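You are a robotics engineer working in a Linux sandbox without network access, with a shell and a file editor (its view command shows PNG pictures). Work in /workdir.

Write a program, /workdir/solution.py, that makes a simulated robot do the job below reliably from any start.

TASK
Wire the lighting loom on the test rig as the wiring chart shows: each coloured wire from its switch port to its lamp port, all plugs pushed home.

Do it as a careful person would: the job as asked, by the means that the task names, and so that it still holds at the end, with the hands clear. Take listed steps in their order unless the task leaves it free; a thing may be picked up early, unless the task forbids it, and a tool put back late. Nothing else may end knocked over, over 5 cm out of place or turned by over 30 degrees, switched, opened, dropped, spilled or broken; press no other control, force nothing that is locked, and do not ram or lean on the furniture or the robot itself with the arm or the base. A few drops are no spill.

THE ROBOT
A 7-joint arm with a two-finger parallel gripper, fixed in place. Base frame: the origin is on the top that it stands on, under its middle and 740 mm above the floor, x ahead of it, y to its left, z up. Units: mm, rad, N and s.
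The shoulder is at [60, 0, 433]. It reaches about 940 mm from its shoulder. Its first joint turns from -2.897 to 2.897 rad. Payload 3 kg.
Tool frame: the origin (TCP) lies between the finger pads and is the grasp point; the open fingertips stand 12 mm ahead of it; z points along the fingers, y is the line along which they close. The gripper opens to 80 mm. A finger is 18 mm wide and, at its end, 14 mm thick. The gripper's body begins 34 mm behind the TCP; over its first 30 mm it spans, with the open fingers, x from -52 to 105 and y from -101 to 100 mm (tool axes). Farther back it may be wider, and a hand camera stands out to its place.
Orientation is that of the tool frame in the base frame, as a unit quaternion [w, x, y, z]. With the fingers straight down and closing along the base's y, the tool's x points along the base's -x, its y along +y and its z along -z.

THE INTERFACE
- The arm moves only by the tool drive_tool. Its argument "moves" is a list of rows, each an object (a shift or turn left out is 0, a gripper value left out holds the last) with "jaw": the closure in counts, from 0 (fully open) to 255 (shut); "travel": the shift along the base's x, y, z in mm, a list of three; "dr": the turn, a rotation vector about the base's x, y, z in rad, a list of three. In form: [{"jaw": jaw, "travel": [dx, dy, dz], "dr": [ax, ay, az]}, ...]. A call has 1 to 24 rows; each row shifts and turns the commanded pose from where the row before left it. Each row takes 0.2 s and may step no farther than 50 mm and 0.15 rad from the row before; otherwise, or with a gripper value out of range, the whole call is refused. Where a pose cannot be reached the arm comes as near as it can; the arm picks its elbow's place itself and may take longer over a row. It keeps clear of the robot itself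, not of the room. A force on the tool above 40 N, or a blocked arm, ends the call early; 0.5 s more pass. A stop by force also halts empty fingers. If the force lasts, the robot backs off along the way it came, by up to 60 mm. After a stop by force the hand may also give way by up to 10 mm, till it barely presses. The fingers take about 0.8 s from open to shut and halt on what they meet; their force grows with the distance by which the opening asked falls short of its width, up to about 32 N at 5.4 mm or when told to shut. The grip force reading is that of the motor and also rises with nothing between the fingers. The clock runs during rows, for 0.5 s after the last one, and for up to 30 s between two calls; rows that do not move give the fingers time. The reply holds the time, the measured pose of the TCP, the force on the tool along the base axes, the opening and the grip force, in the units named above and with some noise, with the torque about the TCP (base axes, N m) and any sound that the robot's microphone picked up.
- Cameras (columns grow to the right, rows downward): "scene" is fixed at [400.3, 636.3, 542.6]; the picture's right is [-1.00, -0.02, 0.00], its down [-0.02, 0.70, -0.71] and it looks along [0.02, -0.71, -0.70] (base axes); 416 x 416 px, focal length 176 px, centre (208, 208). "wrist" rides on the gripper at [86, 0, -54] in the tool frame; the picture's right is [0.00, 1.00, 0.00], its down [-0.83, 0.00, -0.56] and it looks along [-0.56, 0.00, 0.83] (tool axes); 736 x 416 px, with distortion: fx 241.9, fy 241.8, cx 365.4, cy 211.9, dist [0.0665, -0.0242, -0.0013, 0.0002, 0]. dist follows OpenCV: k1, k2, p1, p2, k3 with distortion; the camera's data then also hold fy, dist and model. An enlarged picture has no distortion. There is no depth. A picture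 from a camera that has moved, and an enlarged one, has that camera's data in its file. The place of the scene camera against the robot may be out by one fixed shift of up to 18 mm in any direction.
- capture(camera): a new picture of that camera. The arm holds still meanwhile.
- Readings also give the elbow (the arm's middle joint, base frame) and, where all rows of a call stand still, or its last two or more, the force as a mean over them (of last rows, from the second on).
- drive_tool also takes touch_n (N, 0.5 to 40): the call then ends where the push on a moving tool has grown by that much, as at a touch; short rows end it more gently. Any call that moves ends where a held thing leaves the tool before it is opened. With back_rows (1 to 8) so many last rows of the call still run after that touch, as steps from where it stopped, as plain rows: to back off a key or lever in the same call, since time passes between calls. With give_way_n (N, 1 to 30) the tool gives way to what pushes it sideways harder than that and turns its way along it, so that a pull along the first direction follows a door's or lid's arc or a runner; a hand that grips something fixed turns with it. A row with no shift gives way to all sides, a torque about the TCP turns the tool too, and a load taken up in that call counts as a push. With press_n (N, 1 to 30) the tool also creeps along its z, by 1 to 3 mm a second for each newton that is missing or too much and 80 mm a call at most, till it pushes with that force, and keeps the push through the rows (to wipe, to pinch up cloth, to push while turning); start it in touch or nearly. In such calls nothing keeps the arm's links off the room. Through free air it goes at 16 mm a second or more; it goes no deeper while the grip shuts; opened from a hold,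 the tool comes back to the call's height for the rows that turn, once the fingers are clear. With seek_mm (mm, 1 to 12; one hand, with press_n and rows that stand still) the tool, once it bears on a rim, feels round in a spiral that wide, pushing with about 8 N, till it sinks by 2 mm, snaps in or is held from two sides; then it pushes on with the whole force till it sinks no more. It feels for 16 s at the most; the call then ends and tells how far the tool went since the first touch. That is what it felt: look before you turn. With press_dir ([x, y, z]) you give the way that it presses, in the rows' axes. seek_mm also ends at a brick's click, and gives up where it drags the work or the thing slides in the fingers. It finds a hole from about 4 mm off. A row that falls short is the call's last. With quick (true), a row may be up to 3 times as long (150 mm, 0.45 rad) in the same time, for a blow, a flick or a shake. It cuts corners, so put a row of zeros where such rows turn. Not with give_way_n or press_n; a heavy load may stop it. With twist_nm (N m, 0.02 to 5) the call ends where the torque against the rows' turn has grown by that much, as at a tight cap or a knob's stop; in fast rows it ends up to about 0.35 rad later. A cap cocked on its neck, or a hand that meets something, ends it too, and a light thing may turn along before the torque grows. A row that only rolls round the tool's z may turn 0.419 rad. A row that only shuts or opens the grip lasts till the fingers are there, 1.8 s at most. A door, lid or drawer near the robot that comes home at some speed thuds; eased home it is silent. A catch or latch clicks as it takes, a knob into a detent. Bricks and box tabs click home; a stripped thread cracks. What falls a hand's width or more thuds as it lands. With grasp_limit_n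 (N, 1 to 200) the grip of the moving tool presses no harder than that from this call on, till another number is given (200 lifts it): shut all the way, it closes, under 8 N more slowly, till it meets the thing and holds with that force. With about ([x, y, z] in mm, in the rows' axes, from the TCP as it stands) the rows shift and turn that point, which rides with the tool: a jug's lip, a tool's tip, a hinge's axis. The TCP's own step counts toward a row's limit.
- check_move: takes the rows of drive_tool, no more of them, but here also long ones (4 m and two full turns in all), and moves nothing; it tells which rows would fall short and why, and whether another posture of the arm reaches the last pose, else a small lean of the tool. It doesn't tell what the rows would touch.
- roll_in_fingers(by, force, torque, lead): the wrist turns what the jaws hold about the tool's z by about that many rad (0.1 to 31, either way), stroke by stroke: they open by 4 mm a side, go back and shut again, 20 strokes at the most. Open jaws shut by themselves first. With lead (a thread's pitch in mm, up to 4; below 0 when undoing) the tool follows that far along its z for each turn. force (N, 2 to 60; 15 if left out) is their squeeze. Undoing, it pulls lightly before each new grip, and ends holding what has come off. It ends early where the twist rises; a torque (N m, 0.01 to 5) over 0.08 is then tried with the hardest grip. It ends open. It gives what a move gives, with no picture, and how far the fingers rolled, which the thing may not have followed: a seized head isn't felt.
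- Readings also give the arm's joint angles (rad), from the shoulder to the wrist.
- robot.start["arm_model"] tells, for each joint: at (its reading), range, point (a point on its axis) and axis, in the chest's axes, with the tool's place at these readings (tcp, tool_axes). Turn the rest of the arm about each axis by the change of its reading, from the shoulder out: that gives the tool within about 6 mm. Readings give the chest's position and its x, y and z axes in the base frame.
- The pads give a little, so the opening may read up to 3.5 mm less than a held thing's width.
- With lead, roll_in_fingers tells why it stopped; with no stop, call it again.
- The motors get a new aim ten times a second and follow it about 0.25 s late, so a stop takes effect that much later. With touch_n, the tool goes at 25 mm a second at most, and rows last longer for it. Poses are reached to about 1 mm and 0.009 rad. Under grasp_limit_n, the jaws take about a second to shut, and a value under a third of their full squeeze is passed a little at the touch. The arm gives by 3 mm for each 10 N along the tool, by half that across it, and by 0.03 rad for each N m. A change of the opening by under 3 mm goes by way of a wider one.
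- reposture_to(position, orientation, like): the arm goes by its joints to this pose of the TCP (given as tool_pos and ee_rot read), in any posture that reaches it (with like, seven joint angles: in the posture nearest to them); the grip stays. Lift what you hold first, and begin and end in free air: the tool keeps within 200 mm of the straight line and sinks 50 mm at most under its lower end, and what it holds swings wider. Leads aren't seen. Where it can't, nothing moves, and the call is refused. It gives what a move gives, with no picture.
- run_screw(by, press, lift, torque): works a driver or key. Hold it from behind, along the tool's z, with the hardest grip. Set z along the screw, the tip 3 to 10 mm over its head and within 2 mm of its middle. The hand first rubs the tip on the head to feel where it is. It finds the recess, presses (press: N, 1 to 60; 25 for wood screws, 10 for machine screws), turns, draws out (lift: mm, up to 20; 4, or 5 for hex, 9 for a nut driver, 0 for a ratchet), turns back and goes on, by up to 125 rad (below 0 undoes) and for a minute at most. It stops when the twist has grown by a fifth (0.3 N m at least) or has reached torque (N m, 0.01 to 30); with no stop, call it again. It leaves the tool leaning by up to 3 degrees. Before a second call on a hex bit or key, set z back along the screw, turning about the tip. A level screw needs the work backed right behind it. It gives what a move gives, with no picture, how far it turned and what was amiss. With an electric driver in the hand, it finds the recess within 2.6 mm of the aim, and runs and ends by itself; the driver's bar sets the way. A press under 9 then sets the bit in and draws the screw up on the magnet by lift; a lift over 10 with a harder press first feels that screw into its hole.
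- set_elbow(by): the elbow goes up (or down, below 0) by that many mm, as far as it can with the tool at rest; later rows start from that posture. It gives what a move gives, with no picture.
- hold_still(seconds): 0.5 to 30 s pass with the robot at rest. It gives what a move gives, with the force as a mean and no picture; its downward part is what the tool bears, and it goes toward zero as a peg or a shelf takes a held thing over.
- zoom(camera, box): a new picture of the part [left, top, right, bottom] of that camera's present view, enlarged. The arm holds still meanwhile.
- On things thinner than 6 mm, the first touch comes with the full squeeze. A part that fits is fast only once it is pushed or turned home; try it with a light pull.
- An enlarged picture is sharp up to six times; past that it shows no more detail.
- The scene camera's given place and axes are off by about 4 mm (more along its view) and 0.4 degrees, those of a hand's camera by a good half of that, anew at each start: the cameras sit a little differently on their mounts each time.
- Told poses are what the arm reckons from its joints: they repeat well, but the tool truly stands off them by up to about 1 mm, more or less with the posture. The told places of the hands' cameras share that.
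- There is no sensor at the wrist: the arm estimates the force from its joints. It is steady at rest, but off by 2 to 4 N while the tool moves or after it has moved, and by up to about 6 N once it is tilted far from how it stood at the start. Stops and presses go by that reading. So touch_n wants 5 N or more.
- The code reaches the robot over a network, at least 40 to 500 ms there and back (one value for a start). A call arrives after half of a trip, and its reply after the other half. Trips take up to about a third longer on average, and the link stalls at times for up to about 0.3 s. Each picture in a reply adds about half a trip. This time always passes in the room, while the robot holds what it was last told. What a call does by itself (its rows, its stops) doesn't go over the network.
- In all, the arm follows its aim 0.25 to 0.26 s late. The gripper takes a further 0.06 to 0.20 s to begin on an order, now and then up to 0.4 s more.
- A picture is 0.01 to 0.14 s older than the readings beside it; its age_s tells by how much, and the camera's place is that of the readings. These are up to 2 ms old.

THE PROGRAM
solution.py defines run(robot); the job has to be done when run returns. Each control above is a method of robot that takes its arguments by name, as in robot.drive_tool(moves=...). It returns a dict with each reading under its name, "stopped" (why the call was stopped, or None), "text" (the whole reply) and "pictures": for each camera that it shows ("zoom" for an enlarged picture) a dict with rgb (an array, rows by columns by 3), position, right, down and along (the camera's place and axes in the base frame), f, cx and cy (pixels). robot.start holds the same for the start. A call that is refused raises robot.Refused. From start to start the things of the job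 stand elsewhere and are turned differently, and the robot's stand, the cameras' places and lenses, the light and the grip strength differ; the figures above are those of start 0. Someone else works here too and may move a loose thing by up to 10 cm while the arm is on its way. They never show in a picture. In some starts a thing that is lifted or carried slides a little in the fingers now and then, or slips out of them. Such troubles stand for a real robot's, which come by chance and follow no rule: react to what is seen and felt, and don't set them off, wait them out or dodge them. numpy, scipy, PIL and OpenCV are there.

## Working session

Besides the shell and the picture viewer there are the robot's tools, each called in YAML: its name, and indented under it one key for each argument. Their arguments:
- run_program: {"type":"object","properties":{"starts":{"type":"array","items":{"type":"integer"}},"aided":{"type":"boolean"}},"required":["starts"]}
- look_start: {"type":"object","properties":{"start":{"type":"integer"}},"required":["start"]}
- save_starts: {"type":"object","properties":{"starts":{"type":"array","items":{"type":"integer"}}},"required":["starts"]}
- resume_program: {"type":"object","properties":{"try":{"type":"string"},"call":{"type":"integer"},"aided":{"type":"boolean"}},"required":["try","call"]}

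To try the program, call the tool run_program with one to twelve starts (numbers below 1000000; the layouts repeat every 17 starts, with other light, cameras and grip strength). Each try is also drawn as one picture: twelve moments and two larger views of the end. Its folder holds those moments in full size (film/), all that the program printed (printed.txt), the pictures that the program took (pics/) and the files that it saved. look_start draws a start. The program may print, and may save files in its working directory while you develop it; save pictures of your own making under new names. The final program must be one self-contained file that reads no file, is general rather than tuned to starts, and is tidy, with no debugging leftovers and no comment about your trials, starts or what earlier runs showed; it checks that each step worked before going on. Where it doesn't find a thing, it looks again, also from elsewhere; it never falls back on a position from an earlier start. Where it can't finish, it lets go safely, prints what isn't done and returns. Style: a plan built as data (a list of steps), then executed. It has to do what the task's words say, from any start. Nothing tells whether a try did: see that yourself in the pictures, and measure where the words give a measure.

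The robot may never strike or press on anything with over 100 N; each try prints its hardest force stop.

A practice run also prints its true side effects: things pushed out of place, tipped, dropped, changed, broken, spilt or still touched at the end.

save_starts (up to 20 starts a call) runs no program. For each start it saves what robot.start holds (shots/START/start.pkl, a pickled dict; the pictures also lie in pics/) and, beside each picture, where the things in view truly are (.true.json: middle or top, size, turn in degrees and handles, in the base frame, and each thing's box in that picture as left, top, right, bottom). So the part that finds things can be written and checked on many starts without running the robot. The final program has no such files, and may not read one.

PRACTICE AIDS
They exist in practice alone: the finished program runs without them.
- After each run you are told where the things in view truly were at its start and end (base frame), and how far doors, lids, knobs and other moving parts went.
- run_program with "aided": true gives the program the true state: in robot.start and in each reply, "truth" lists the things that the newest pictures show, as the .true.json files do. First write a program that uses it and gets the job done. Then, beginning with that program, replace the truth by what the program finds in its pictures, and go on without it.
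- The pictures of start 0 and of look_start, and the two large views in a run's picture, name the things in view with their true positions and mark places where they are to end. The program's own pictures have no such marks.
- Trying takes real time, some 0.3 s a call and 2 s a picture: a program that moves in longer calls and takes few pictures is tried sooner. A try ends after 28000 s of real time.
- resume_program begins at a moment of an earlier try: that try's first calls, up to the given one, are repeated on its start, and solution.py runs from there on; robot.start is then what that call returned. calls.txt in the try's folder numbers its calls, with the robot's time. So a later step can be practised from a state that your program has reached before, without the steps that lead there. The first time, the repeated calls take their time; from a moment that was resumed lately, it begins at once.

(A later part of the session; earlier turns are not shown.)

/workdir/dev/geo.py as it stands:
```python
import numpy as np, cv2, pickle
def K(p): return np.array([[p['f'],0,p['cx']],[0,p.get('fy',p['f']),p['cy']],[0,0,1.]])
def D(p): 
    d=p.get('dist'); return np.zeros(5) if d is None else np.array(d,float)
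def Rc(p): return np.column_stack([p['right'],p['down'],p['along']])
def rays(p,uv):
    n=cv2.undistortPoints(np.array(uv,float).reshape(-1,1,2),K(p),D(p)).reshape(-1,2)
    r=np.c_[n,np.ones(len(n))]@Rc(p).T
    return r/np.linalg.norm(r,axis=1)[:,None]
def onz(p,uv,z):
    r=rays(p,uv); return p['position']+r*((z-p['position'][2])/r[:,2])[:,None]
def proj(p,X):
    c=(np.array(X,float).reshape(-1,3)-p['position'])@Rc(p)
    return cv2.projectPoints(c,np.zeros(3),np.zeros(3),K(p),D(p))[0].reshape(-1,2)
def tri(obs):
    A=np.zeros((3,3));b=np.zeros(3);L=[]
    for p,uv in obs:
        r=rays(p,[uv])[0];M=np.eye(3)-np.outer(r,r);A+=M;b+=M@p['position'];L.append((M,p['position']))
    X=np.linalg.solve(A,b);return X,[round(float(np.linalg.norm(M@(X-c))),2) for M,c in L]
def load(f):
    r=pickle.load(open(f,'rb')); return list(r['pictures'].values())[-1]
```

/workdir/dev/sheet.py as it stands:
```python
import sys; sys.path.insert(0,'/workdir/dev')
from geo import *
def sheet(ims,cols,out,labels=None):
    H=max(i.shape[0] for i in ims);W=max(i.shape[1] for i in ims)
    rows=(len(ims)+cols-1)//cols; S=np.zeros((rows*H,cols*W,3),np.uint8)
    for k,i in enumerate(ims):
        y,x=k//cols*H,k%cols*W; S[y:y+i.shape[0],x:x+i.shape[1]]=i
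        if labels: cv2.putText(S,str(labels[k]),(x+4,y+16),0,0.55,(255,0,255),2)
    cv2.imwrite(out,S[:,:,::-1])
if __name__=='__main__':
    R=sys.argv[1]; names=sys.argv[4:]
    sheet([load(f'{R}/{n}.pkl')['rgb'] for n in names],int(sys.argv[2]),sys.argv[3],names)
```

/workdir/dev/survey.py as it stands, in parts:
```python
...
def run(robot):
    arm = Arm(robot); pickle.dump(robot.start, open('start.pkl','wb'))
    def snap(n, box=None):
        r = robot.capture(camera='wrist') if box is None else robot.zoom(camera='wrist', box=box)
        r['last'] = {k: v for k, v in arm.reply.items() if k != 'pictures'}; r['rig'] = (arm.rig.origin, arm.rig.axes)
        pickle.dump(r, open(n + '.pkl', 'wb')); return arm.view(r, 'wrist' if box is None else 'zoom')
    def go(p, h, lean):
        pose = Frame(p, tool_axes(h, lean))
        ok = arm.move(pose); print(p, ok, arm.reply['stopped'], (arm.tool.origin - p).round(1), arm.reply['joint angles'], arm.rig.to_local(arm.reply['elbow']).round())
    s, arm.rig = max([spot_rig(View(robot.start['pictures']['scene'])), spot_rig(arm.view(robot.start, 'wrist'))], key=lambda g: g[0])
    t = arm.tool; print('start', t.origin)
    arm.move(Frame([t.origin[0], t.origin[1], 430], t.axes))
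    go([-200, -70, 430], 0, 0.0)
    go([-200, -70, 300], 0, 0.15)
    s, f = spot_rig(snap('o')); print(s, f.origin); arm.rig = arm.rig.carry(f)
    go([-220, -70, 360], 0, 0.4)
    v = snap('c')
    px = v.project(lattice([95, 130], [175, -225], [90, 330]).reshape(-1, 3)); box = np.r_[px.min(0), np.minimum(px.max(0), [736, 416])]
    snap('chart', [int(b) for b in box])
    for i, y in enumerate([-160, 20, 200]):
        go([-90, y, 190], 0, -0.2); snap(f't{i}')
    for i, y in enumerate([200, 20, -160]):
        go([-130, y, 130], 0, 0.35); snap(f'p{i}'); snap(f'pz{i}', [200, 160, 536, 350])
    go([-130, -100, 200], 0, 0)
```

```bash
cd /workdir; cat runs/006_start5/log.txt; python3 dev/sheet.py runs/006_start5 3 pics/a.png o c chart t0 t1 t2 p0 p1 p2 pz0 pz1 pz2
```

```text
start [-265.71612381  -87.96152804  297.8       ]
[-200, -70, 430] True None [ 0.3  0.2 -0.8] [-0.051, -0.353, 0.175, 2.445, 0.073, 1.047, 1.646] [-159. -529.  758.]
[-200, -70, 300] True None [ 0.2 -0.1 -0.5] [-0.101, -0.124, 0.278, 2.587, -0.171, 0.705, 1.876] [-161. -455.  756.]
0.9517328383711869 [34.00253025 23.1376502   0.        ]
[-220, -70, 360] True None [0.  0.7 0.7] [-0.119, -0.122, 0.34, 2.398, -0.417, 0.998, 2.066] [-187. -483.  756.]
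[-90, -160, 190] True None [ 0.1 -0.7  0. ] [-0.211, 0.066, -0.01, 2.758, 0.518, 0.403, 0.883] [-144. -423.  743.]
[-90, 20, 190] True None [-0.1  0.1 -0.4] [-0.147, 0.422, -0.037, 2.18, 0.375, 0.607, 1.094] [-135. -322.  687.]
[-90, 200, 190] True None [-0.1 -0.6 -0.6] [-0.115, 0.873, -0.059, 1.372, 0.3, 0.948, 1.255] [-131. -231.  573.]
[-130, 200, 130] True None [0.3 0.7 0.6] [0.278, 1.016, -0.374, 1.381, -0.044, 0.805, 1.693] [-226. -220.  534.]
[-130, 20, 130] True None [-0.5 -0.3  0. ] [0.504, 0.634, -0.504, 2.197, -0.138, 0.408, 1.799] [-252. -292.  645.]
[-130, -160, 130] True None [ 0.5 -0.1  0. ] [0.963, 0.475, -0.827, 2.78, 0.031, 0.094, 1.74] [-291. -366.  689.]
[-130, -100, 200] True None [-0.3 -0.5  0. ] [0.525, 0.159, -0.581, 2.639, 0.237, 0.382, 1.321] [-186. -400.  734.]
```

View /workdir/pics/a.png

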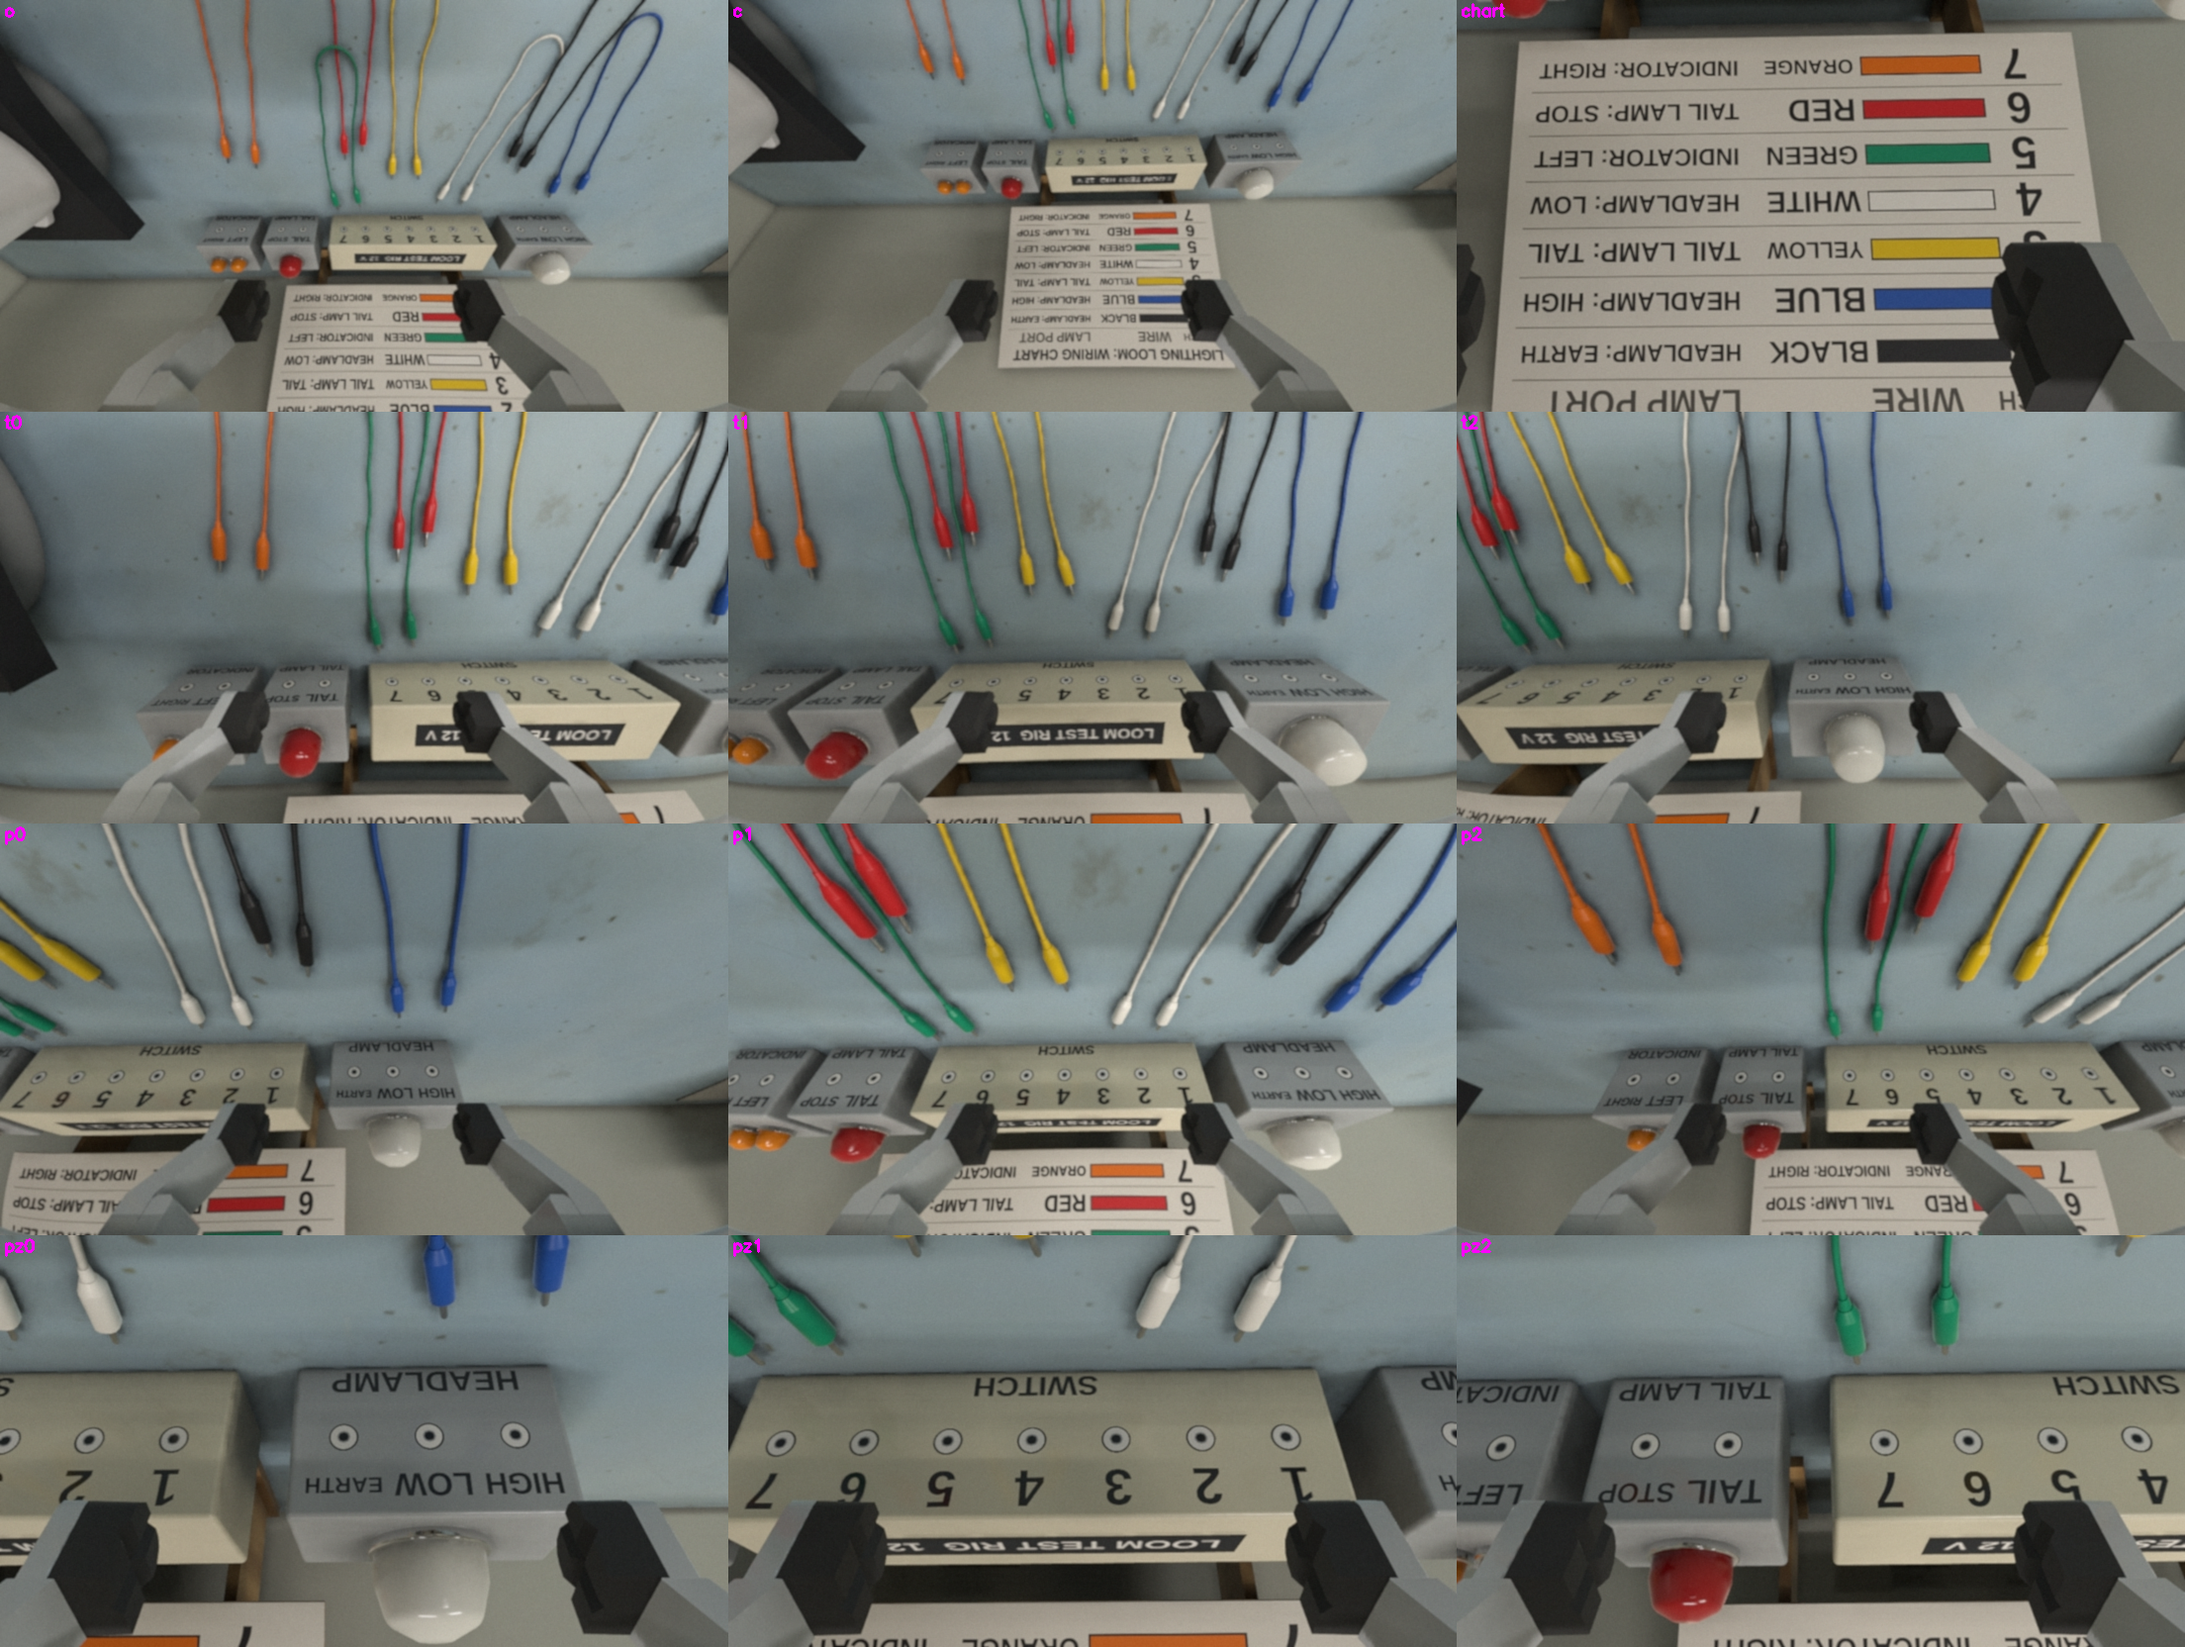

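```bash
cd /workdir; sed -i 's/go(\[-90, y, 190\], 0, -0.2)/go([-130, y, 190], 0, -0.25)/' dev/survey.py; cat src/a_base.py src/b_rig.py src/h_arm.py dev/survey.py > solution.py
```

```text
(no output)
```

run_program:
  starts: [0,1,2,3,4,6,7,8,9,10,11,12]
  aided: true

```text
start 0: the program ran to its end; ended at 25 s after 23 calls; force stops 0; side effects: none; picture: runs/007_start0/film.png
truly, at the start (base frame, mm): blue wire middle [653.0, 375.0, 2.0]; blue bullet plug middle [781.0, 334.0, 6.0], turned -117.0 degrees; blue bullet plug middle [762.0, 296.0, 6.0], turned -117.0 degrees; black wire middle [591.0, 307.0, 2.0]; black bullet plug middle [701.0, 230.0, 6.0], turned -134.0 degrees; black bullet plug middle [672.0, 200.0, 6.0], turned -134.0 degrees; white wire middle [517.0, 280.0, 2.0]; white bullet plug middle [599.0, 173.0, 6.0], turned -152.0 degrees; white bullet plug middle [562.0, 153.0, 6.0], turned -152.0 degrees; yellow wire middle [445.0, 197.0, 2.0]; yellow bullet plug middle [551.0, 114.0, 6.0], turned -137.0 degrees; yellow bullet plug middle [520.0, 86.0, 6.0], turned -137.0 degrees; green wire middle [344.0, 152.0, 2.0]; green bullet plug middle [465.0, 91.0, 6.0], turned -125.0 degrees; green bullet plug middle [440.0, 57.0, 6.0], turned -125.0 degrees; red wire middle [319.0, 69.0, 3.0]
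truly, at the end (base frame, mm): blue wire middle [653.0, 375.0, 2.0]; blue bullet plug middle [781.0, 334.0, 6.0], turned -117.0 degrees; blue bullet plug middle [762.0, 296.0, 6.0], turned -117.0 degrees; black wire middle [591.0, 307.0, 2.0]; black bullet plug middle [701.0, 230.0, 6.0], turned -134.0 degrees; black bullet plug middle [672.0, 200.0, 6.0], turned -134.0 degrees; white wire middle [517.0, 280.0, 2.0]; white bullet plug middle [599.0, 173.0, 6.0], turned -152.0 degrees; white bullet plug middle [562.0, 153.0, 6.0], turned -152.0 degrees; yellow wire middle [445.0, 197.0, 2.0]; yellow bullet plug middle [551.0, 114.0, 6.0], turned -137.0 degrees; yellow bullet plug middle [520.0, 86.0, 6.0], turned -137.0 degrees; green wire middle [344.0, 152.0, 2.0]; green bullet plug middle [465.0, 91.0, 6.0], turned -125.0 degrees; green bullet plug middle [440.0, 57.0, 6.0], turned -125.0 degrees; red wire middle [319.0, 69.0, 3.0]

start 1: the program ran to its end; ended at 25 s after 23 calls; force stops 0; side effects: none; picture: runs/007_start1/film.png
truly, at the start (base frame, mm): blue wire middle [519.0, 564.0, 4.0]; blue bullet plug middle [651.0, 536.0, 6.0], turned -109.0 degrees; blue bullet plug middle [636.0, 498.0, 6.0], turned -112.0 degrees; black wire middle [480.0, 532.0, 3.0]; black bullet plug middle [586.0, 454.0, 6.0], turned -132.0 degrees; black bullet plug middle [561.0, 423.0, 6.0], turned -135.0 degrees; white wire middle [539.0, 496.0, 2.0]; white bullet plug middle [641.0, 410.0, 6.0], turned -136.0 degrees; white bullet plug middle [611.0, 380.0, 6.0], turned -138.0 degrees; yellow wire middle [367.0, 383.0, 3.0]; yellow bullet plug middle [489.0, 329.0, 6.0], turned -119.0 degrees; yellow bullet plug middle [468.0, 294.0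, 6.0], turned -126.0 degrees; green wire middle [327.0, 333.0, 3.0]; green bullet plug middle [429.0, 250.0, 6.0], turned -131.0 degrees; green bullet plug middle [404.0, 221.0, 6.0], turned -139.0 degrees; red wire middle [262.0, 215.0, 2.0]
truly, at the end (base frame, mm): blue wire middle [519.0, 564.0, 4.0]; blue bullet plug middle [651.0, 536.0, 6.0], turned -109.0 degrees; blue bullet plug middle [636.0, 498.0, 6.0], turned -112.0 degrees; black wire middle [480.0, 532.0, 3.0]; black bullet plug middle [586.0, 454.0, 6.0], turned -132.0 degrees; black bullet plug middle [561.0, 423.0, 6.0], turned -135.0 degrees; white wire middle [539.0, 496.0, 2.0]; white bullet plug middle [641.0, 410.0, 6.0], turned -136.0 degrees; white bullet plug middle [611.0, 380.0, 6.0], turned -138.0 degrees; yellow wire middle [367.0, 383.0, 3.0]; yellow bullet plug middle [489.0, 329.0, 6.0], turned -119.0 degrees; yellow bullet plug middle [468.0, 294.0, 6.0], turned -126.0 degrees; green wire middle [327.0, 333.0, 3.0]; green bullet plug middle [429.0, 250.0, 6.0], turned -131.0 degrees; green bullet plug middle [404.0, 221.0, 6.0], turned -139.0 degrees; red wire middle [262.0, 215.0, 2.0]

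start 2: the program ran to its end; ended at 24 s after 23 calls; force stops 0; side effects: none; picture: runs/007_start2/film.png
truly, at the start (base frame, mm): blue wire middle [591.0, 563.0, 2.0]; blue bullet plug middle [719.0, 521.0, 6.0], turned -118.0 degrees; blue bullet plug middle [699.0, 483.0, 6.0], turned -118.0 degrees; black wire middle [515.0, 460.0, 2.0]; black bullet plug middle [647.0, 430.0, 6.0], turned -112.0 degrees; black bullet plug middle [630.0, 392.0, 6.0], turned -111.0 degrees; white wire middle [460.0, 396.0, 4.0]; white bullet plug middle [590.0, 359.0, 6.0], turned -113.0 degrees; white bullet plug middle [571.0, 320.0, 6.0], turned -113.0 degrees; yellow wire middle [410.0, 425.0, 4.0]; yellow bullet plug middle [509.0, 323.0, 6.0], turned -139.0 degrees; yellow bullet plug middle [463.0, 311.0, 6.0], turned -142.0 degrees; green wire middle [395.0, 349.0, 3.0]; green bullet plug middle [460.0, 238.0, 6.0], turned -163.0 degrees; green bullet plug middle [426.0, 213.0, 6.0], turned -160.0 degrees; red wire middle [290.0, 280.0, 2.0]
truly, at the end (base frame, mm): blue wire middle [591.0, 563.0, 2.0]; blue bullet plug middle [719.0, 521.0, 6.0], turned -118.0 degrees; blue bullet plug middle [699.0, 483.0, 6.0], turned -118.0 degrees; black wire middle [515.0, 460.0, 2.0]; black bullet plug middle [647.0, 430.0, 6.0], turned -112.0 degrees; black bullet plug middle [630.0, 392.0, 6.0], turned -111.0 degrees; white wire middle [460.0, 396.0, 4.0]; white bullet plug middle [590.0, 359.0, 6.0], turned -113.0 degrees; white bullet plug middle [571.0, 320.0, 6.0], turned -113.0 degrees; yellow wire middle [410.0, 425.0, 4.0]; yellow bullet plug middle [509.0, 323.0, 6.0], turned -139.0 degrees; yellow bullet plug middle [463.0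, 311.0, 6.0], turned -142.0 degrees; green wire middle [395.0, 349.0, 3.0]; green bullet plug middle [460.0, 238.0, 6.0], turned -163.0 degrees; green bullet plug middle [426.0, 213.0, 6.0], turned -160.0 degrees; red wire middle [290.0, 280.0, 2.0]

start 3: the program ran to its end; ended at 28 s after 23 calls; force stops 0; side effects: none; picture: runs/007_start3/film.png
truly, at the start (base frame, mm): blue wire middle [757.0, -128.0, 2.0]; blue bullet plug middle [832.0, -240.0, 6.0], turned -155.0 degrees; blue bullet plug middle [794.0, -258.0, 6.0], turned -155.0 degrees; black wire middle [671.0, -154.0, 3.0]; black bullet plug middle [724.0, -276.0, 6.0], turned -165.0 degrees; black bullet plug middle [685.0, -289.0, 6.0], turned -172.0 degrees; white wire middle [629.0, -133.0, 3.0]; white bullet plug middle [639.0, -266.0, 6.0], turned -176.0 degrees; white bullet plug middle [598.0, -264.0, 6.0], turned 178.0 degrees; yellow wire middle [487.0, -132.0, 2.0]; yellow bullet plug middle [508.0, -249.0, 6.0], turned -155.0 degrees; yellow bullet plug middle [470.0, -267.0, 6.0], turned -155.0 degrees; green wire middle [441.0, -109.0, 5.0]; green bullet plug middle [422.0, -219.0, 7.0], turned 8.0 degrees; green bullet plug middle [383.0, -241.0, 6.0], turned -29.0 degrees; red wire middle [472.0, -25.0, 2.0]
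truly, at the end (base frame, mm): blue wire middle [757.0, -128.0, 2.0]; blue bullet plug middle [832.0, -240.0, 6.0], turned -155.0 degrees; blue bullet plug middle [794.0, -258.0, 6.0], turned -155.0 degrees; black wire middle [671.0, -154.0, 3.0]; black bullet plug middle [724.0, -276.0, 6.0], turned -165.0 degrees; black bullet plug middle [685.0, -289.0, 6.0], turned -172.0 degrees; white wire middle [629.0, -133.0, 3.0]; white bullet plug middle [639.0, -266.0, 6.0], turned -176.0 degrees; white bullet plug middle [598.0, -264.0, 6.0], turned 178.0 degrees; yellow wire middle [487.0, -132.0, 2.0]; yellow bullet plug middle [508.0, -249.0, 6.0], turned -155.0 degrees; yellow bullet plug middle [470.0, -267.0, 6.0], turned -155.0 degrees; green wire middle [441.0, -109.0, 5.0]; green bullet plug middle [422.0, -219.0, 7.0], turned 8.0 degrees; green bullet plug middle [383.0, -241.0, 6.0], turned -29.0 degrees; red wire middle [472.0, -25.0, 2.0]

start 4: the program ran to its end; ended at 26 s after 23 calls; force stops 0; side effects: none; picture: runs/007_start4/film.png
truly, at the start (base frame, mm): blue wire middle [416.0, 486.0, 0.0]; blue bullet plug middle [541.0, 429.0, 6.0], turned -130.0 degrees; blue bullet plug middle [507.0, 396.0, 6.0], turned -110.0 degrees; black wire middle [645.0, 475.0, 2.0]; black bullet plug middle [685.0, 346.0, 6.0], turned -171.0 degrees; black bullet plug middle [644.0, 340.0, 6.0], turned -172.0 degrees; white wire middle [505.0, 384.0, 2.0]; white bullet plug middle [609.0, 297.0, 6.0], turned -141.0 degrees; white bullet plug middle [576.0, 271.0, 6.0], turned -139.0 degrees; yellow wire middle [398.0, 258.0, 2.0]; yellow bullet plug middle [523.0, 208.0, 6.0], turned -121.0 degrees; yellow bullet plug middle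 [502.0, 172.0, 6.0], turned -121.0 degrees; green wire middle [314.0, 302.0, 3.0]; green bullet plug middle [411.0, 209.0, 6.0], turned -143.0 degrees; green bullet plug middle [377.0, 183.0, 6.0], turned -142.0 degrees; red wire middle [319.0, 212.0, 2.0]
truly, at the end (base frame, mm): blue wire middle [416.0, 486.0, 0.0]; blue bullet plug middle [541.0, 429.0, 6.0], turned -130.0 degrees; blue bullet plug middle [507.0, 396.0, 6.0], turned -110.0 degrees; black wire middle [645.0, 475.0, 2.0]; black bullet plug middle [685.0, 346.0, 6.0], turned -171.0 degrees; black bullet plug middle [644.0, 340.0, 6.0], turned -172.0 degrees; white wire middle [505.0, 384.0, 2.0]; white bullet plug middle [609.0, 297.0, 6.0], turned -141.0 degrees; white bullet plug middle [576.0, 271.0, 6.0], turned -139.0 degrees; yellow wire middle [398.0, 258.0, 2.0]; yellow bullet plug middle [523.0, 208.0, 6.0], turned -121.0 degrees; yellow bullet plug middle [502.0, 172.0, 6.0], turned -121.0 degrees; green wire middle [314.0, 302.0, 3.0]; green bullet plug middle [411.0, 209.0, 6.0], turned -143.0 degrees; green bullet plug middle [377.0, 183.0, 6.0], turned -142.0 degrees; red wire middle [319.0, 212.0, 2.0]

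start 6: the program ran to its end; ended at 25 s after 23 calls; force stops 0; side effects: none; picture: runs/007_start6/film.png
truly, at the start (base frame, mm): blue wire middle [614.0, 436.0, 2.0]; blue bullet plug middle [732.0, 372.0, 6.0], turned -128.0 degrees; blue bullet plug middle [706.0, 338.0, 6.0], turned -128.0 degrees; black wire middle [510.0, 368.0, 2.0]; black bullet plug middle [639.0, 330.0, 6.0], turned -118.0 degrees; black bullet plug middle [621.0, 291.0, 6.0], turned -118.0 degrees; white wire middle [475.0, 335.0, 3.0]; white bullet plug middle [583.0, 253.0, 6.0], turned -130.0 degrees; white bullet plug middle [552.0, 228.0, 6.0], turned -139.0 degrees; yellow wire middle [439.0, 296.0, 4.0]; yellow bullet plug middle [529.0, 220.0, 6.0], turned -150.0 degrees; yellow bullet plug middle [531.0, 188.0, 6.0], turned -147.0 degrees; green wire middle [440.0, 243.0, 3.0]; green bullet plug middle [481.0, 125.0, 6.0], turned -177.0 degrees; green bullet plug middle [454.0, 102.0, 6.0], turned -162.0 degrees; red wire middle [321.0, 147.0, 2.0]
truly, at the end (base frame, mm): blue wire middle [614.0, 436.0, 2.0]; blue bullet plug middle [732.0, 372.0, 6.0], turned -128.0 degrees; blue bullet plug middle [706.0, 338.0, 6.0], turned -128.0 degrees; black wire middle [510.0, 368.0, 2.0]; black bullet plug middle [639.0, 330.0, 6.0], turned -118.0 degrees; black bullet plug middle [621.0, 291.0, 6.0], turned -118.0 degrees; white wire middle [475.0, 335.0, 3.0]; white bullet plug middle [583.0, 253.0, 6.0], turned -130.0 degrees; white bullet plug middle [552.0, 228.0, 6.0], turned -139.0 degrees; yellow wire middle [439.0, 296.0, 4.0]; yellow bullet plug middle [529.0, 220.0, 6.0], turned -150.0 degrees; yellow bullet plug middle [531.0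, 188.0, 6.0], turned -147.0 degrees; green wire middle [440.0, 243.0, 3.0]; green bullet plug middle [481.0, 125.0, 6.0], turned -177.0 degrees; green bullet plug middle [454.0, 102.0, 6.0], turned -162.0 degrees; red wire middle [321.0, 147.0, 2.0]

start 7: the program ran to its end; ended at 20 s after 23 calls; force stops 0; side effects: none; picture: runs/007_start7/film.png
truly, at the start (base frame, mm): blue wire middle [546.0, 438.0, 2.0]; blue bullet plug middle [653.0, 356.0, 6.0], turned -136.0 degrees; blue bullet plug middle [623.0, 327.0, 6.0], turned -136.0 degrees; black wire middle [468.0, 362.0, 2.0]; black bullet plug middle [564.0, 273.0, 6.0], turned -153.0 degrees; black bullet plug middle [530.0, 239.0, 6.0], turned -141.0 degrees; white wire middle [605.0, 304.0, 3.0]; white bullet plug middle [645.0, 179.0, 6.0], turned -168.0 degrees; white bullet plug middle [603.0, 171.0, 6.0], turned -168.0 degrees; yellow wire middle [512.0, 252.0, 2.0]; yellow bullet plug middle [572.0, 130.0, 6.0], turned -163.0 degrees; yellow bullet plug middle [531.0, 121.0, 6.0], turned -160.0 degrees; green wire middle [411.0, 193.0, 3.0]; green bullet plug middle [497.0, 86.0, 6.0], turned -147.0 degrees; green bullet plug middle [482.0, 87.0, 6.0], turned -145.0 degrees; red wire middle [391.0, 135.0, 3.0]
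truly, at the end (base frame, mm): blue wire middle [546.0, 438.0, 2.0]; blue bullet plug middle [653.0, 356.0, 6.0], turned -136.0 degrees; blue bullet plug middle [623.0, 327.0, 6.0], turned -136.0 degrees; black wire middle [468.0, 362.0, 2.0]; black bullet plug middle [564.0, 273.0, 6.0], turned -153.0 degrees; black bullet plug middle [530.0, 239.0, 6.0], turned -141.0 degrees; white wire middle [605.0, 304.0, 3.0]; white bullet plug middle [645.0, 179.0, 6.0], turned -168.0 degrees; white bullet plug middle [603.0, 171.0, 6.0], turned -168.0 degrees; yellow wire middle [512.0, 252.0, 2.0]; yellow bullet plug middle [572.0, 130.0, 6.0], turned -163.0 degrees; yellow bullet plug middle [531.0, 121.0, 6.0], turned -160.0 degrees; green wire middle [411.0, 193.0, 3.0]; green bullet plug middle [497.0, 86.0, 6.0], turned -147.0 degrees; green bullet plug middle [482.0, 87.0, 6.0], turned -145.0 degrees; red wire middle [391.0, 135.0, 3.0]

start 8: the program ran to its end; ended at 23 s after 23 calls; force stops 0; side effects: none; picture: runs/007_start8/film.png
truly, at the start (base frame, mm): blue wire middle [694.0, 461.0, 2.0]; blue bullet plug middle [757.0, 342.0, 6.0], turned -161.0 degrees; blue bullet plug middle [717.0, 328.0, 6.0], turned -161.0 degrees; black wire middle [541.0, 377.0, 3.0]; black bullet plug middle [658.0, 310.0, 6.0], turned -130.0 degrees; black bullet plug middle [632.0, 277.0, 6.0], turned -131.0 degrees; white wire middle [608.0, 330.0, 3.0]; white bullet plug middle [695.0, 229.0, 6.0], turned -145.0 degrees; white bullet plug middle [660.0, 205.0, 6.0], turned -145.0 degrees; yellow wire middle [433.0, 180.0, 3.0]; yellow bullet plug middle [571.0, 164.0, 6.0], turned -102.0 degrees; yellow bullet plug middle [550.0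, 128.0, 6.0], turned -107.0 degrees; green wire middle [346.0, 148.0, 4.0]; green bullet plug middle [459.0, 120.0, 6.0], turned -123.0 degrees; green bullet plug middle [478.0, 86.0, 6.0], turned -113.0 degrees; red wire middle [358.0, 102.0, 2.0]
truly, at the end (base frame, mm): blue wire middle [694.0, 461.0, 2.0]; blue bullet plug middle [757.0, 342.0, 6.0], turned -161.0 degrees; blue bullet plug middle [717.0, 328.0, 6.0], turned -161.0 degrees; black wire middle [541.0, 377.0, 3.0]; black bullet plug middle [658.0, 310.0, 6.0], turned -130.0 degrees; black bullet plug middle [632.0, 277.0, 6.0], turned -131.0 degrees; white wire middle [608.0, 330.0, 3.0]; white bullet plug middle [695.0, 229.0, 6.0], turned -145.0 degrees; white bullet plug middle [660.0, 205.0, 6.0], turned -145.0 degrees; yellow wire middle [433.0, 180.0, 3.0]; yellow bullet plug middle [571.0, 164.0, 6.0], turned -102.0 degrees; yellow bullet plug middle [550.0, 128.0, 6.0], turned -107.0 degrees; green wire middle [346.0, 148.0, 4.0]; green bullet plug middle [459.0, 120.0, 6.0], turned -123.0 degrees; green bullet plug middle [478.0, 86.0, 6.0], turned -113.0 degrees; red wire middle [358.0, 102.0, 2.0]

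start 9: the program ran to its end; ended at 25 s after 23 calls; force stops 0; side effects: none; picture: runs/007_start9/film.png
truly, at the start (base frame, mm): blue wire middle [544.0, 446.0, 3.0]; blue bullet plug middle [683.0, 434.0, 6.0], turned -103.0 degrees; blue bullet plug middle [664.0, 398.0, 6.0], turned -107.0 degrees; black wire middle [592.0, 378.0, 4.0]; black bullet plug middle [712.0, 319.0, 6.0], turned -130.0 degrees; black bullet plug middle [687.0, 283.0, 6.0], turned -124.0 degrees; white wire middle [575.0, 348.0, 3.0]; white bullet plug middle [632.0, 226.0, 6.0], turned -159.0 degrees; white bullet plug middle [592.0, 214.0, 6.0], turned -165.0 degrees; yellow wire middle [463.0, 312.0, 2.0]; yellow bullet plug middle [539.0, 201.0, 6.0], turned -155.0 degrees; yellow bullet plug middle [501.0, 183.0, 6.0], turned -155.0 degrees; green wire middle [359.0, 171.0, 2.0]; green bullet plug middle [486.0, 126.0, 6.0], turned -119.0 degrees; green bullet plug middle [466.0, 89.0, 6.0], turned -119.0 degrees; red wire middle [304.0, 94.0, 2.0]
truly, at the end (base frame, mm): blue wire middle [544.0, 446.0, 3.0]; blue bullet plug middle [683.0, 434.0, 6.0], turned -103.0 degrees; blue bullet plug middle [664.0, 398.0, 6.0], turned -107.0 degrees; black wire middle [592.0, 378.0, 4.0]; black bullet plug middle [712.0, 319.0, 6.0], turned -130.0 degrees; black bullet plug middle [687.0, 283.0, 6.0], turned -124.0 degrees; white wire middle [575.0, 348.0, 3.0]; white bullet plug middle [632.0, 226.0, 6.0], turned -159.0 degrees; white bullet plug middle [592.0, 214.0, 6.0], turned -165.0 degrees; yellow wire middle [463.0, 312.0, 2.0]; yellow bullet plug middle [539.0, 201.0, 6.0], turned -155.0 degrees; yellow bullet plug middle [501.0,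 183.0, 6.0], turned -155.0 degrees; green wire middle [359.0, 171.0, 2.0]; green bullet plug middle [486.0, 126.0, 6.0], turned -119.0 degrees; green bullet plug middle [466.0, 89.0, 6.0], turned -119.0 degrees; red wire middle [304.0, 94.0, 2.0]

start 10: the program ran to its end; ended at 22 s after 23 calls; force stops 0; side effects: none; picture: runs/007_start10/film.png
truly, at the start (base frame, mm): blue wire middle [588.0, 413.0, 3.0]; blue bullet plug middle [709.0, 351.0, 6.0], turned -127.0 degrees; blue bullet plug middle [683.0, 319.0, 6.0], turned -127.0 degrees; black wire middle [662.0, 377.0, 2.0]; black bullet plug middle [721.0, 256.0, 6.0], turned -162.0 degrees; black bullet plug middle [681.0, 243.0, 6.0], turned -162.0 degrees; white wire middle [453.0, 284.0, 2.0]; white bullet plug middle [568.0, 213.0, 6.0], turned -131.0 degrees; white bullet plug middle [540.0, 181.0, 6.0], turned -131.0 degrees; yellow wire middle [446.0, 180.0, 2.0]; yellow bullet plug middle [565.0, 117.0, 6.0], turned -127.0 degrees; yellow bullet plug middle [539.0, 83.0, 6.0], turned -127.0 degrees; green wire middle [368.0, 133.0, 2.0]; green bullet plug middle [488.0, 73.0, 6.0], turned -125.0 degrees; green bullet plug middle [465.0, 39.0, 6.0], turned -129.0 degrees; red wire middle [314.0, 127.0, 3.0]
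truly, at the end (base frame, mm): blue wire middle [588.0, 413.0, 3.0]; blue bullet plug middle [709.0, 351.0, 6.0], turned -127.0 degrees; blue bullet plug middle [683.0, 319.0, 6.0], turned -127.0 degrees; black wire middle [662.0, 377.0, 2.0]; black bullet plug middle [721.0, 256.0, 6.0], turned -162.0 degrees; black bullet plug middle [681.0, 243.0, 6.0], turned -162.0 degrees; white wire middle [453.0, 284.0, 2.0]; white bullet plug middle [568.0, 213.0, 6.0], turned -131.0 degrees; white bullet plug middle [540.0, 181.0, 6.0], turned -131.0 degrees; yellow wire middle [446.0, 180.0, 2.0]; yellow bullet plug middle [565.0, 117.0, 6.0], turned -127.0 degrees; yellow bullet plug middle [539.0, 83.0, 6.0], turned -127.0 degrees; green wire middle [368.0, 133.0, 2.0]; green bullet plug middle [488.0, 73.0, 6.0], turned -125.0 degrees; green bullet plug middle [465.0, 39.0, 6.0], turned -129.0 degrees; red wire middle [314.0, 127.0, 3.0]

start 11: the program ran to its end; ended at 23 s after 23 calls; force stops 0; side effects: none; picture: runs/007_start11/film.png
truly, at the start (base frame, mm): blue wire middle [557.0, -531.0, 2.0]; blue bullet plug middle [471.0, -634.0, 6.0], turned 131.0 degrees; blue bullet plug middle [444.0, -603.0, 6.0], turned 131.0 degrees; black wire middle [482.0, -509.0, 2.0]; black bullet plug middle [379.0, -597.0, 6.0], turned 122.0 degrees; black bullet plug middle [357.0, -561.0, 6.0], turned 122.0 degrees; white wire middle [379.0, -380.0, 3.0]; white bullet plug middle [347.0, -511.0, 6.0], turned 161.0 degrees; white bullet plug middle [309.0, -495.0, 6.0], turned 156.0 degrees; yellow wire middle [320.0, -373.0, 2.0]; yellow bullet plug middle [251.0, -489.0, 6.0], turned 150.0 degrees; yellow bullet plug middle [220.0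, -463.0, 6.0], turned 140.0 degrees; green wire middle [246.0, -244.0, 3.0]; green bullet plug middle [224.0, -380.0, 6.0], turned 163.0 degrees; red wire middle [217.0, -203.0, 3.0]; red bullet plug middle [124.0, -299.0, 6.0], turned 138.0 degrees
truly, at the end (base frame, mm): blue wire middle [557.0, -531.0, 2.0]; blue bullet plug middle [471.0, -634.0, 6.0], turned 131.0 degrees; blue bullet plug middle [444.0, -603.0, 6.0], turned 131.0 degrees; black wire middle [482.0, -509.0, 2.0]; black bullet plug middle [379.0, -597.0, 6.0], turned 122.0 degrees; black bullet plug middle [357.0, -561.0, 6.0], turned 122.0 degrees; white wire middle [379.0, -380.0, 3.0]; white bullet plug middle [347.0, -511.0, 6.0], turned 161.0 degrees; white bullet plug middle [309.0, -495.0, 6.0], turned 156.0 degrees; yellow wire middle [320.0, -373.0, 2.0]; yellow bullet plug middle [251.0, -489.0, 6.0], turned 150.0 degrees; yellow bullet plug middle [220.0, -463.0, 6.0], turned 140.0 degrees; green wire middle [246.0, -244.0, 3.0]; green bullet plug middle [224.0, -380.0, 6.0], turned 163.0 degrees; green bullet plug middle [190.0, -361.0, 6.0], turned 162.0 degrees; red wire middle [217.0, -203.0, 3.0]

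start 12: the program ran to its end; ended at 22 s after 23 calls; force stops 0; side effects: none; picture: runs/007_start12/film.png
truly, at the start (base frame, mm): blue wire middle [761.0, -54.0, 3.0]; blue bullet plug middle [845.0, -158.0, 6.0], turned -151.0 degrees; blue bullet plug middle [809.0, -182.0, 6.0], turned -151.0 degrees; black wire middle [718.0, 36.0, 2.0]; black bullet plug middle [733.0, -96.0, 6.0], turned 174.0 degrees; black bullet plug middle [690.0, -97.0, 6.0], turned 178.0 degrees; white wire middle [582.0, -34.0, 3.0]; white bullet plug middle [653.0, -150.0, 6.0], turned -156.0 degrees; white bullet plug middle [617.0, -162.0, 6.0], turned -161.0 degrees; yellow wire middle [537.0, -1.0, 3.0]; yellow bullet plug middle [544.0, -132.0, 6.0], turned -179.0 degrees; yellow bullet plug middle [519.0, -135.0, 6.0], turned 178.0 degrees; green wire middle [476.0, 10.0, 2.0]; green bullet plug middle [473.0, -125.0, 6.0], turned 170.0 degrees; green bullet plug middle [432.0, -117.0, 6.0], turned 170.0 degrees; red wire middle [395.0, -48.0, 2.0]
truly, at the end (base frame, mm): blue wire middle [761.0, -54.0, 3.0]; blue bullet plug middle [845.0, -158.0, 6.0], turned -151.0 degrees; blue bullet plug middle [809.0, -182.0, 6.0], turned -151.0 degrees; black wire middle [718.0, 36.0, 2.0]; black bullet plug middle [733.0, -96.0, 6.0], turned 174.0 degrees; black bullet plug middle [690.0, -97.0, 6.0], turned 178.0 degrees; white wire middle [582.0, -34.0, 3.0]; white bullet plug middle [653.0, -150.0, 6.0], turned -156.0 degrees; white bullet plug middle [617.0, -162.0, 6.0], turned -161.0 degrees; yellow wire middle [537.0, -1.0, 3.0]; yellow bullet plug middle [544.0, -132.0, 6.0], turned -179.0 degrees; yellow bullet plug middle [519.0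, -135.0, 6.0], turned 178.0 degrees; green wire middle [476.0, 10.0, 2.0]; green bullet plug middle [473.0, -125.0, 6.0], turned 170.0 degrees; green bullet plug middle [432.0, -117.0, 6.0], turned 170.0 degrees; red wire middle [395.0, -48.0, 2.0]
```

run_program:
  starts: [13,14,15,16]
  aided: true

```text
start 13: the program ran to its end; ended at 20 s after 23 calls; force stops 0; side effects: none; picture: runs/008_start13/film.png
truly, at the start (base frame, mm): blue wire middle [588.0, 447.0, 3.0]; blue bullet plug middle [674.0, 339.0, 6.0], turned -151.0 degrees; blue bullet plug middle [634.0, 325.0, 6.0], turned -146.0 degrees; black wire middle [635.0, 350.0, 2.0]; black bullet plug middle [720.0, 246.0, 6.0], turned -148.0 degrees; black bullet plug middle [683.0, 225.0, 6.0], turned -148.0 degrees; white wire middle [487.0, 314.0, 2.0]; white bullet plug middle [561.0, 202.0, 6.0], turned -155.0 degrees; white bullet plug middle [523.0, 184.0, 6.0], turned -155.0 degrees; yellow wire middle [495.0, 235.0, 3.0]; yellow bullet plug middle [577.0, 129.0, 6.0], turned -152.0 degrees; yellow bullet plug middle [539.0, 108.0, 6.0], turned -152.0 degrees; green wire middle [367.0, 121.0, 3.0]; green bullet plug middle [492.0, 76.0, 6.0], turned -123.0 degrees; green bullet plug middle [474.0, 38.0, 6.0], turned -121.0 degrees; red wire middle [363.0, 91.0, 3.0]
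truly, at the end (base frame, mm): blue wire middle [588.0, 447.0, 3.0]; blue bullet plug middle [674.0, 339.0, 6.0], turned -151.0 degrees; blue bullet plug middle [634.0, 325.0, 6.0], turned -146.0 degrees; black wire middle [635.0, 350.0, 2.0]; black bullet plug middle [720.0, 246.0, 6.0], turned -148.0 degrees; black bullet plug middle [683.0, 225.0, 6.0], turned -148.0 degrees; white wire middle [487.0, 314.0, 2.0]; white bullet plug middle [561.0, 202.0, 6.0], turned -155.0 degrees; white bullet plug middle [523.0, 184.0, 6.0], turned -155.0 degrees; yellow wire middle [495.0, 235.0, 3.0]; yellow bullet plug middle [577.0, 129.0, 6.0], turned -152.0 degrees; yellow bullet plug middle [539.0, 108.0, 6.0], turned -152.0 degrees; green wire middle [367.0, 121.0, 3.0]; green bullet plug middle [492.0, 76.0, 6.0], turned -123.0 degrees; green bullet plug middle [474.0, 38.0, 6.0], turned -121.0 degrees; red wire middle [363.0, 91.0, 3.0]

start 14: the program ran to its end; ended at 21 s after 23 calls; force stops 0; side effects: none; picture: runs/008_start14/film.png
truly, at the start (base frame, mm): blue wire middle [631.0, 456.0, 2.0]; blue bullet plug middle [736.0, 373.0, 6.0], turned -137.0 degrees; blue bullet plug middle [705.0, 344.0, 6.0], turned -137.0 degrees; black wire middle [537.0, 441.0, 2.0]; black bullet plug middle [630.0, 343.0, 6.0], turned -145.0 degrees; black bullet plug middle [595.0, 319.0, 6.0], turned -145.0 degrees; white wire middle [506.0, 312.0, 2.0]; white bullet plug middle [635.0, 268.0, 6.0], turned -118.0 degrees; white bullet plug middle [613.0, 235.0, 6.0], turned -121.0 degrees; yellow wire middle [469.0, 306.0, 4.0]; yellow bullet plug middle [540.0, 184.0, 6.0], turned -161.0 degrees; yellow bullet plug middle [492.0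, 181.0, 6.0], turned -150.0 degrees; green wire middle [362.0, 226.0, 2.0]; green bullet plug middle [469.0, 144.0, 6.0], turned -136.0 degrees; green bullet plug middle [439.0, 115.0, 6.0], turned -136.0 degrees; red wire middle [227.0, 148.0, 2.0]
truly, at the end (base frame, mm): blue wire middle [631.0, 456.0, 2.0]; blue bullet plug middle [736.0, 373.0, 6.0], turned -137.0 degrees; blue bullet plug middle [705.0, 344.0, 6.0], turned -137.0 degrees; black wire middle [537.0, 441.0, 2.0]; black bullet plug middle [630.0, 343.0, 6.0], turned -145.0 degrees; black bullet plug middle [595.0, 319.0, 6.0], turned -145.0 degrees; white wire middle [506.0, 312.0, 2.0]; white bullet plug middle [635.0, 268.0, 6.0], turned -118.0 degrees; white bullet plug middle [613.0, 235.0, 6.0], turned -121.0 degrees; yellow wire middle [469.0, 306.0, 4.0]; yellow bullet plug middle [540.0, 184.0, 6.0], turned -161.0 degrees; yellow bullet plug middle [492.0, 181.0, 6.0], turned -150.0 degrees; green wire middle [362.0, 226.0, 2.0]; green bullet plug middle [469.0, 144.0, 6.0], turned -136.0 degrees; green bullet plug middle [439.0, 115.0, 6.0], turned -136.0 degrees; red wire middle [227.0, 148.0, 2.0]

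start 15: the program ran to its end; ended at 22 s after 23 calls; force stops 0; side effects: none; picture: runs/008_start15/film.png
truly, at the start (base frame, mm): blue wire middle [504.0, 372.0, 4.0]; blue bullet plug middle [637.0, 366.0, 6.0], turned -107.0 degrees; blue bullet plug middle [631.0, 324.0, 6.0], turned -98.0 degrees; black wire middle [666.0, 392.0, 2.0]; black bullet plug middle [727.0, 272.0, 6.0], turned -162.0 degrees; black bullet plug middle [687.0, 259.0, 6.0], turned -162.0 degrees; white wire middle [511.0, 310.0, 3.0]; white bullet plug middle [578.0, 193.0, 6.0], turned -159.0 degrees; white bullet plug middle [538.0, 178.0, 6.0], turned -159.0 degrees; yellow wire middle [436.0, 151.0, 2.0]; yellow bullet plug middle [566.0, 116.0, 6.0], turned -114.0 degrees; yellow bullet plug middle [549.0, 78.0, 6.0], turned -114.0 degrees; green wire middle [309.0, 132.0, 2.0]; green bullet plug middle [440.0, 99.0, 6.0], turned -113.0 degrees; green bullet plug middle [423.0, 61.0, 6.0], turned -113.0 degrees; red wire middle [300.0, 16.0, 2.0]
truly, at the end (base frame, mm): blue wire middle [504.0, 372.0, 4.0]; blue bullet plug middle [637.0, 366.0, 6.0], turned -107.0 degrees; blue bullet plug middle [631.0, 324.0, 6.0], turned -98.0 degrees; black wire middle [666.0, 392.0, 2.0]; black bullet plug middle [727.0, 272.0, 6.0], turned -162.0 degrees; black bullet plug middle [687.0, 259.0, 6.0], turned -162.0 degrees; white wire middle [511.0, 310.0, 3.0]; white bullet plug middle [578.0, 193.0, 6.0], turned -159.0 degrees; white bullet plug middle [538.0, 178.0, 6.0], turned -159.0 degrees; yellow wire middle [436.0, 151.0, 2.0]; yellow bullet plug middle [566.0, 116.0, 6.0], turned -114.0 degrees; yellow bullet plug middle [549.0, 78.0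, 6.0], turned -114.0 degrees; green wire middle [309.0, 132.0, 2.0]; green bullet plug middle [440.0, 99.0, 6.0], turned -113.0 degrees; green bullet plug middle [423.0, 61.0, 6.0], turned -113.0 degrees; red wire middle [300.0, 16.0, 2.0]

start 16: the program ran to its end; ended at 19 s after 23 calls; force stops 0; side effects: none; picture: runs/008_start16/film.png
truly, at the start (base frame, mm): blue wire middle [643.0, 509.0, 3.0]; blue bullet plug middle [722.0, 398.0, 6.0], turned -152.0 degrees; blue bullet plug middle [684.0, 382.0, 6.0], turned -159.0 degrees; black wire middle [596.0, 479.0, 3.0]; black bullet plug middle [647.0, 356.0, 6.0], turned -164.0 degrees; black bullet plug middle [607.0, 344.0, 6.0], turned -167.0 degrees; white wire middle [434.0, 393.0, 4.0]; white bullet plug middle [550.0, 328.0, 6.0], turned -131.0 degrees; white bullet plug middle [526.0, 294.0, 6.0], turned -129.0 degrees; yellow wire middle [450.0, 345.0, 3.0]; yellow bullet plug middle [525.0, 232.0, 6.0], turned -156.0 degrees; yellow bullet plug middle [486.0, 218.0, 6.0], turned -151.0 degrees; green wire middle [310.0, 322.0, 2.0]; green bullet plug middle [435.0, 270.0, 6.0], turned -121.0 degrees; green bullet plug middle [413.0, 234.0, 6.0], turned -121.0 degrees; red wire middle [299.0, 207.0, 2.0]
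truly, at the end (base frame, mm): blue wire middle [643.0, 509.0, 3.0]; blue bullet plug middle [722.0, 398.0, 6.0], turned -152.0 degrees; blue bullet plug middle [684.0, 382.0, 6.0], turned -159.0 degrees; black wire middle [596.0, 479.0, 3.0]; black bullet plug middle [647.0, 356.0, 6.0], turned -164.0 degrees; black bullet plug middle [607.0, 344.0, 6.0], turned -167.0 degrees; white wire middle [434.0, 393.0, 4.0]; white bullet plug middle [550.0, 328.0, 6.0], turned -131.0 degrees; white bullet plug middle [526.0, 294.0, 6.0], turned -129.0 degrees; yellow wire middle [450.0, 345.0, 3.0]; yellow bullet plug middle [525.0, 232.0, 6.0], turned -156.0 degrees; yellow bullet plug middle [486.0, 218.0, 6.0], turned -151.0 degrees; green wire middle [310.0, 322.0, 2.0]; green bullet plug middle [435.0, 270.0, 6.0], turned -121.0 degrees; green bullet plug middle [413.0, 234.0, 6.0], turned -121.0 degrees; red wire middle [299.0, 207.0, 2.0]
```

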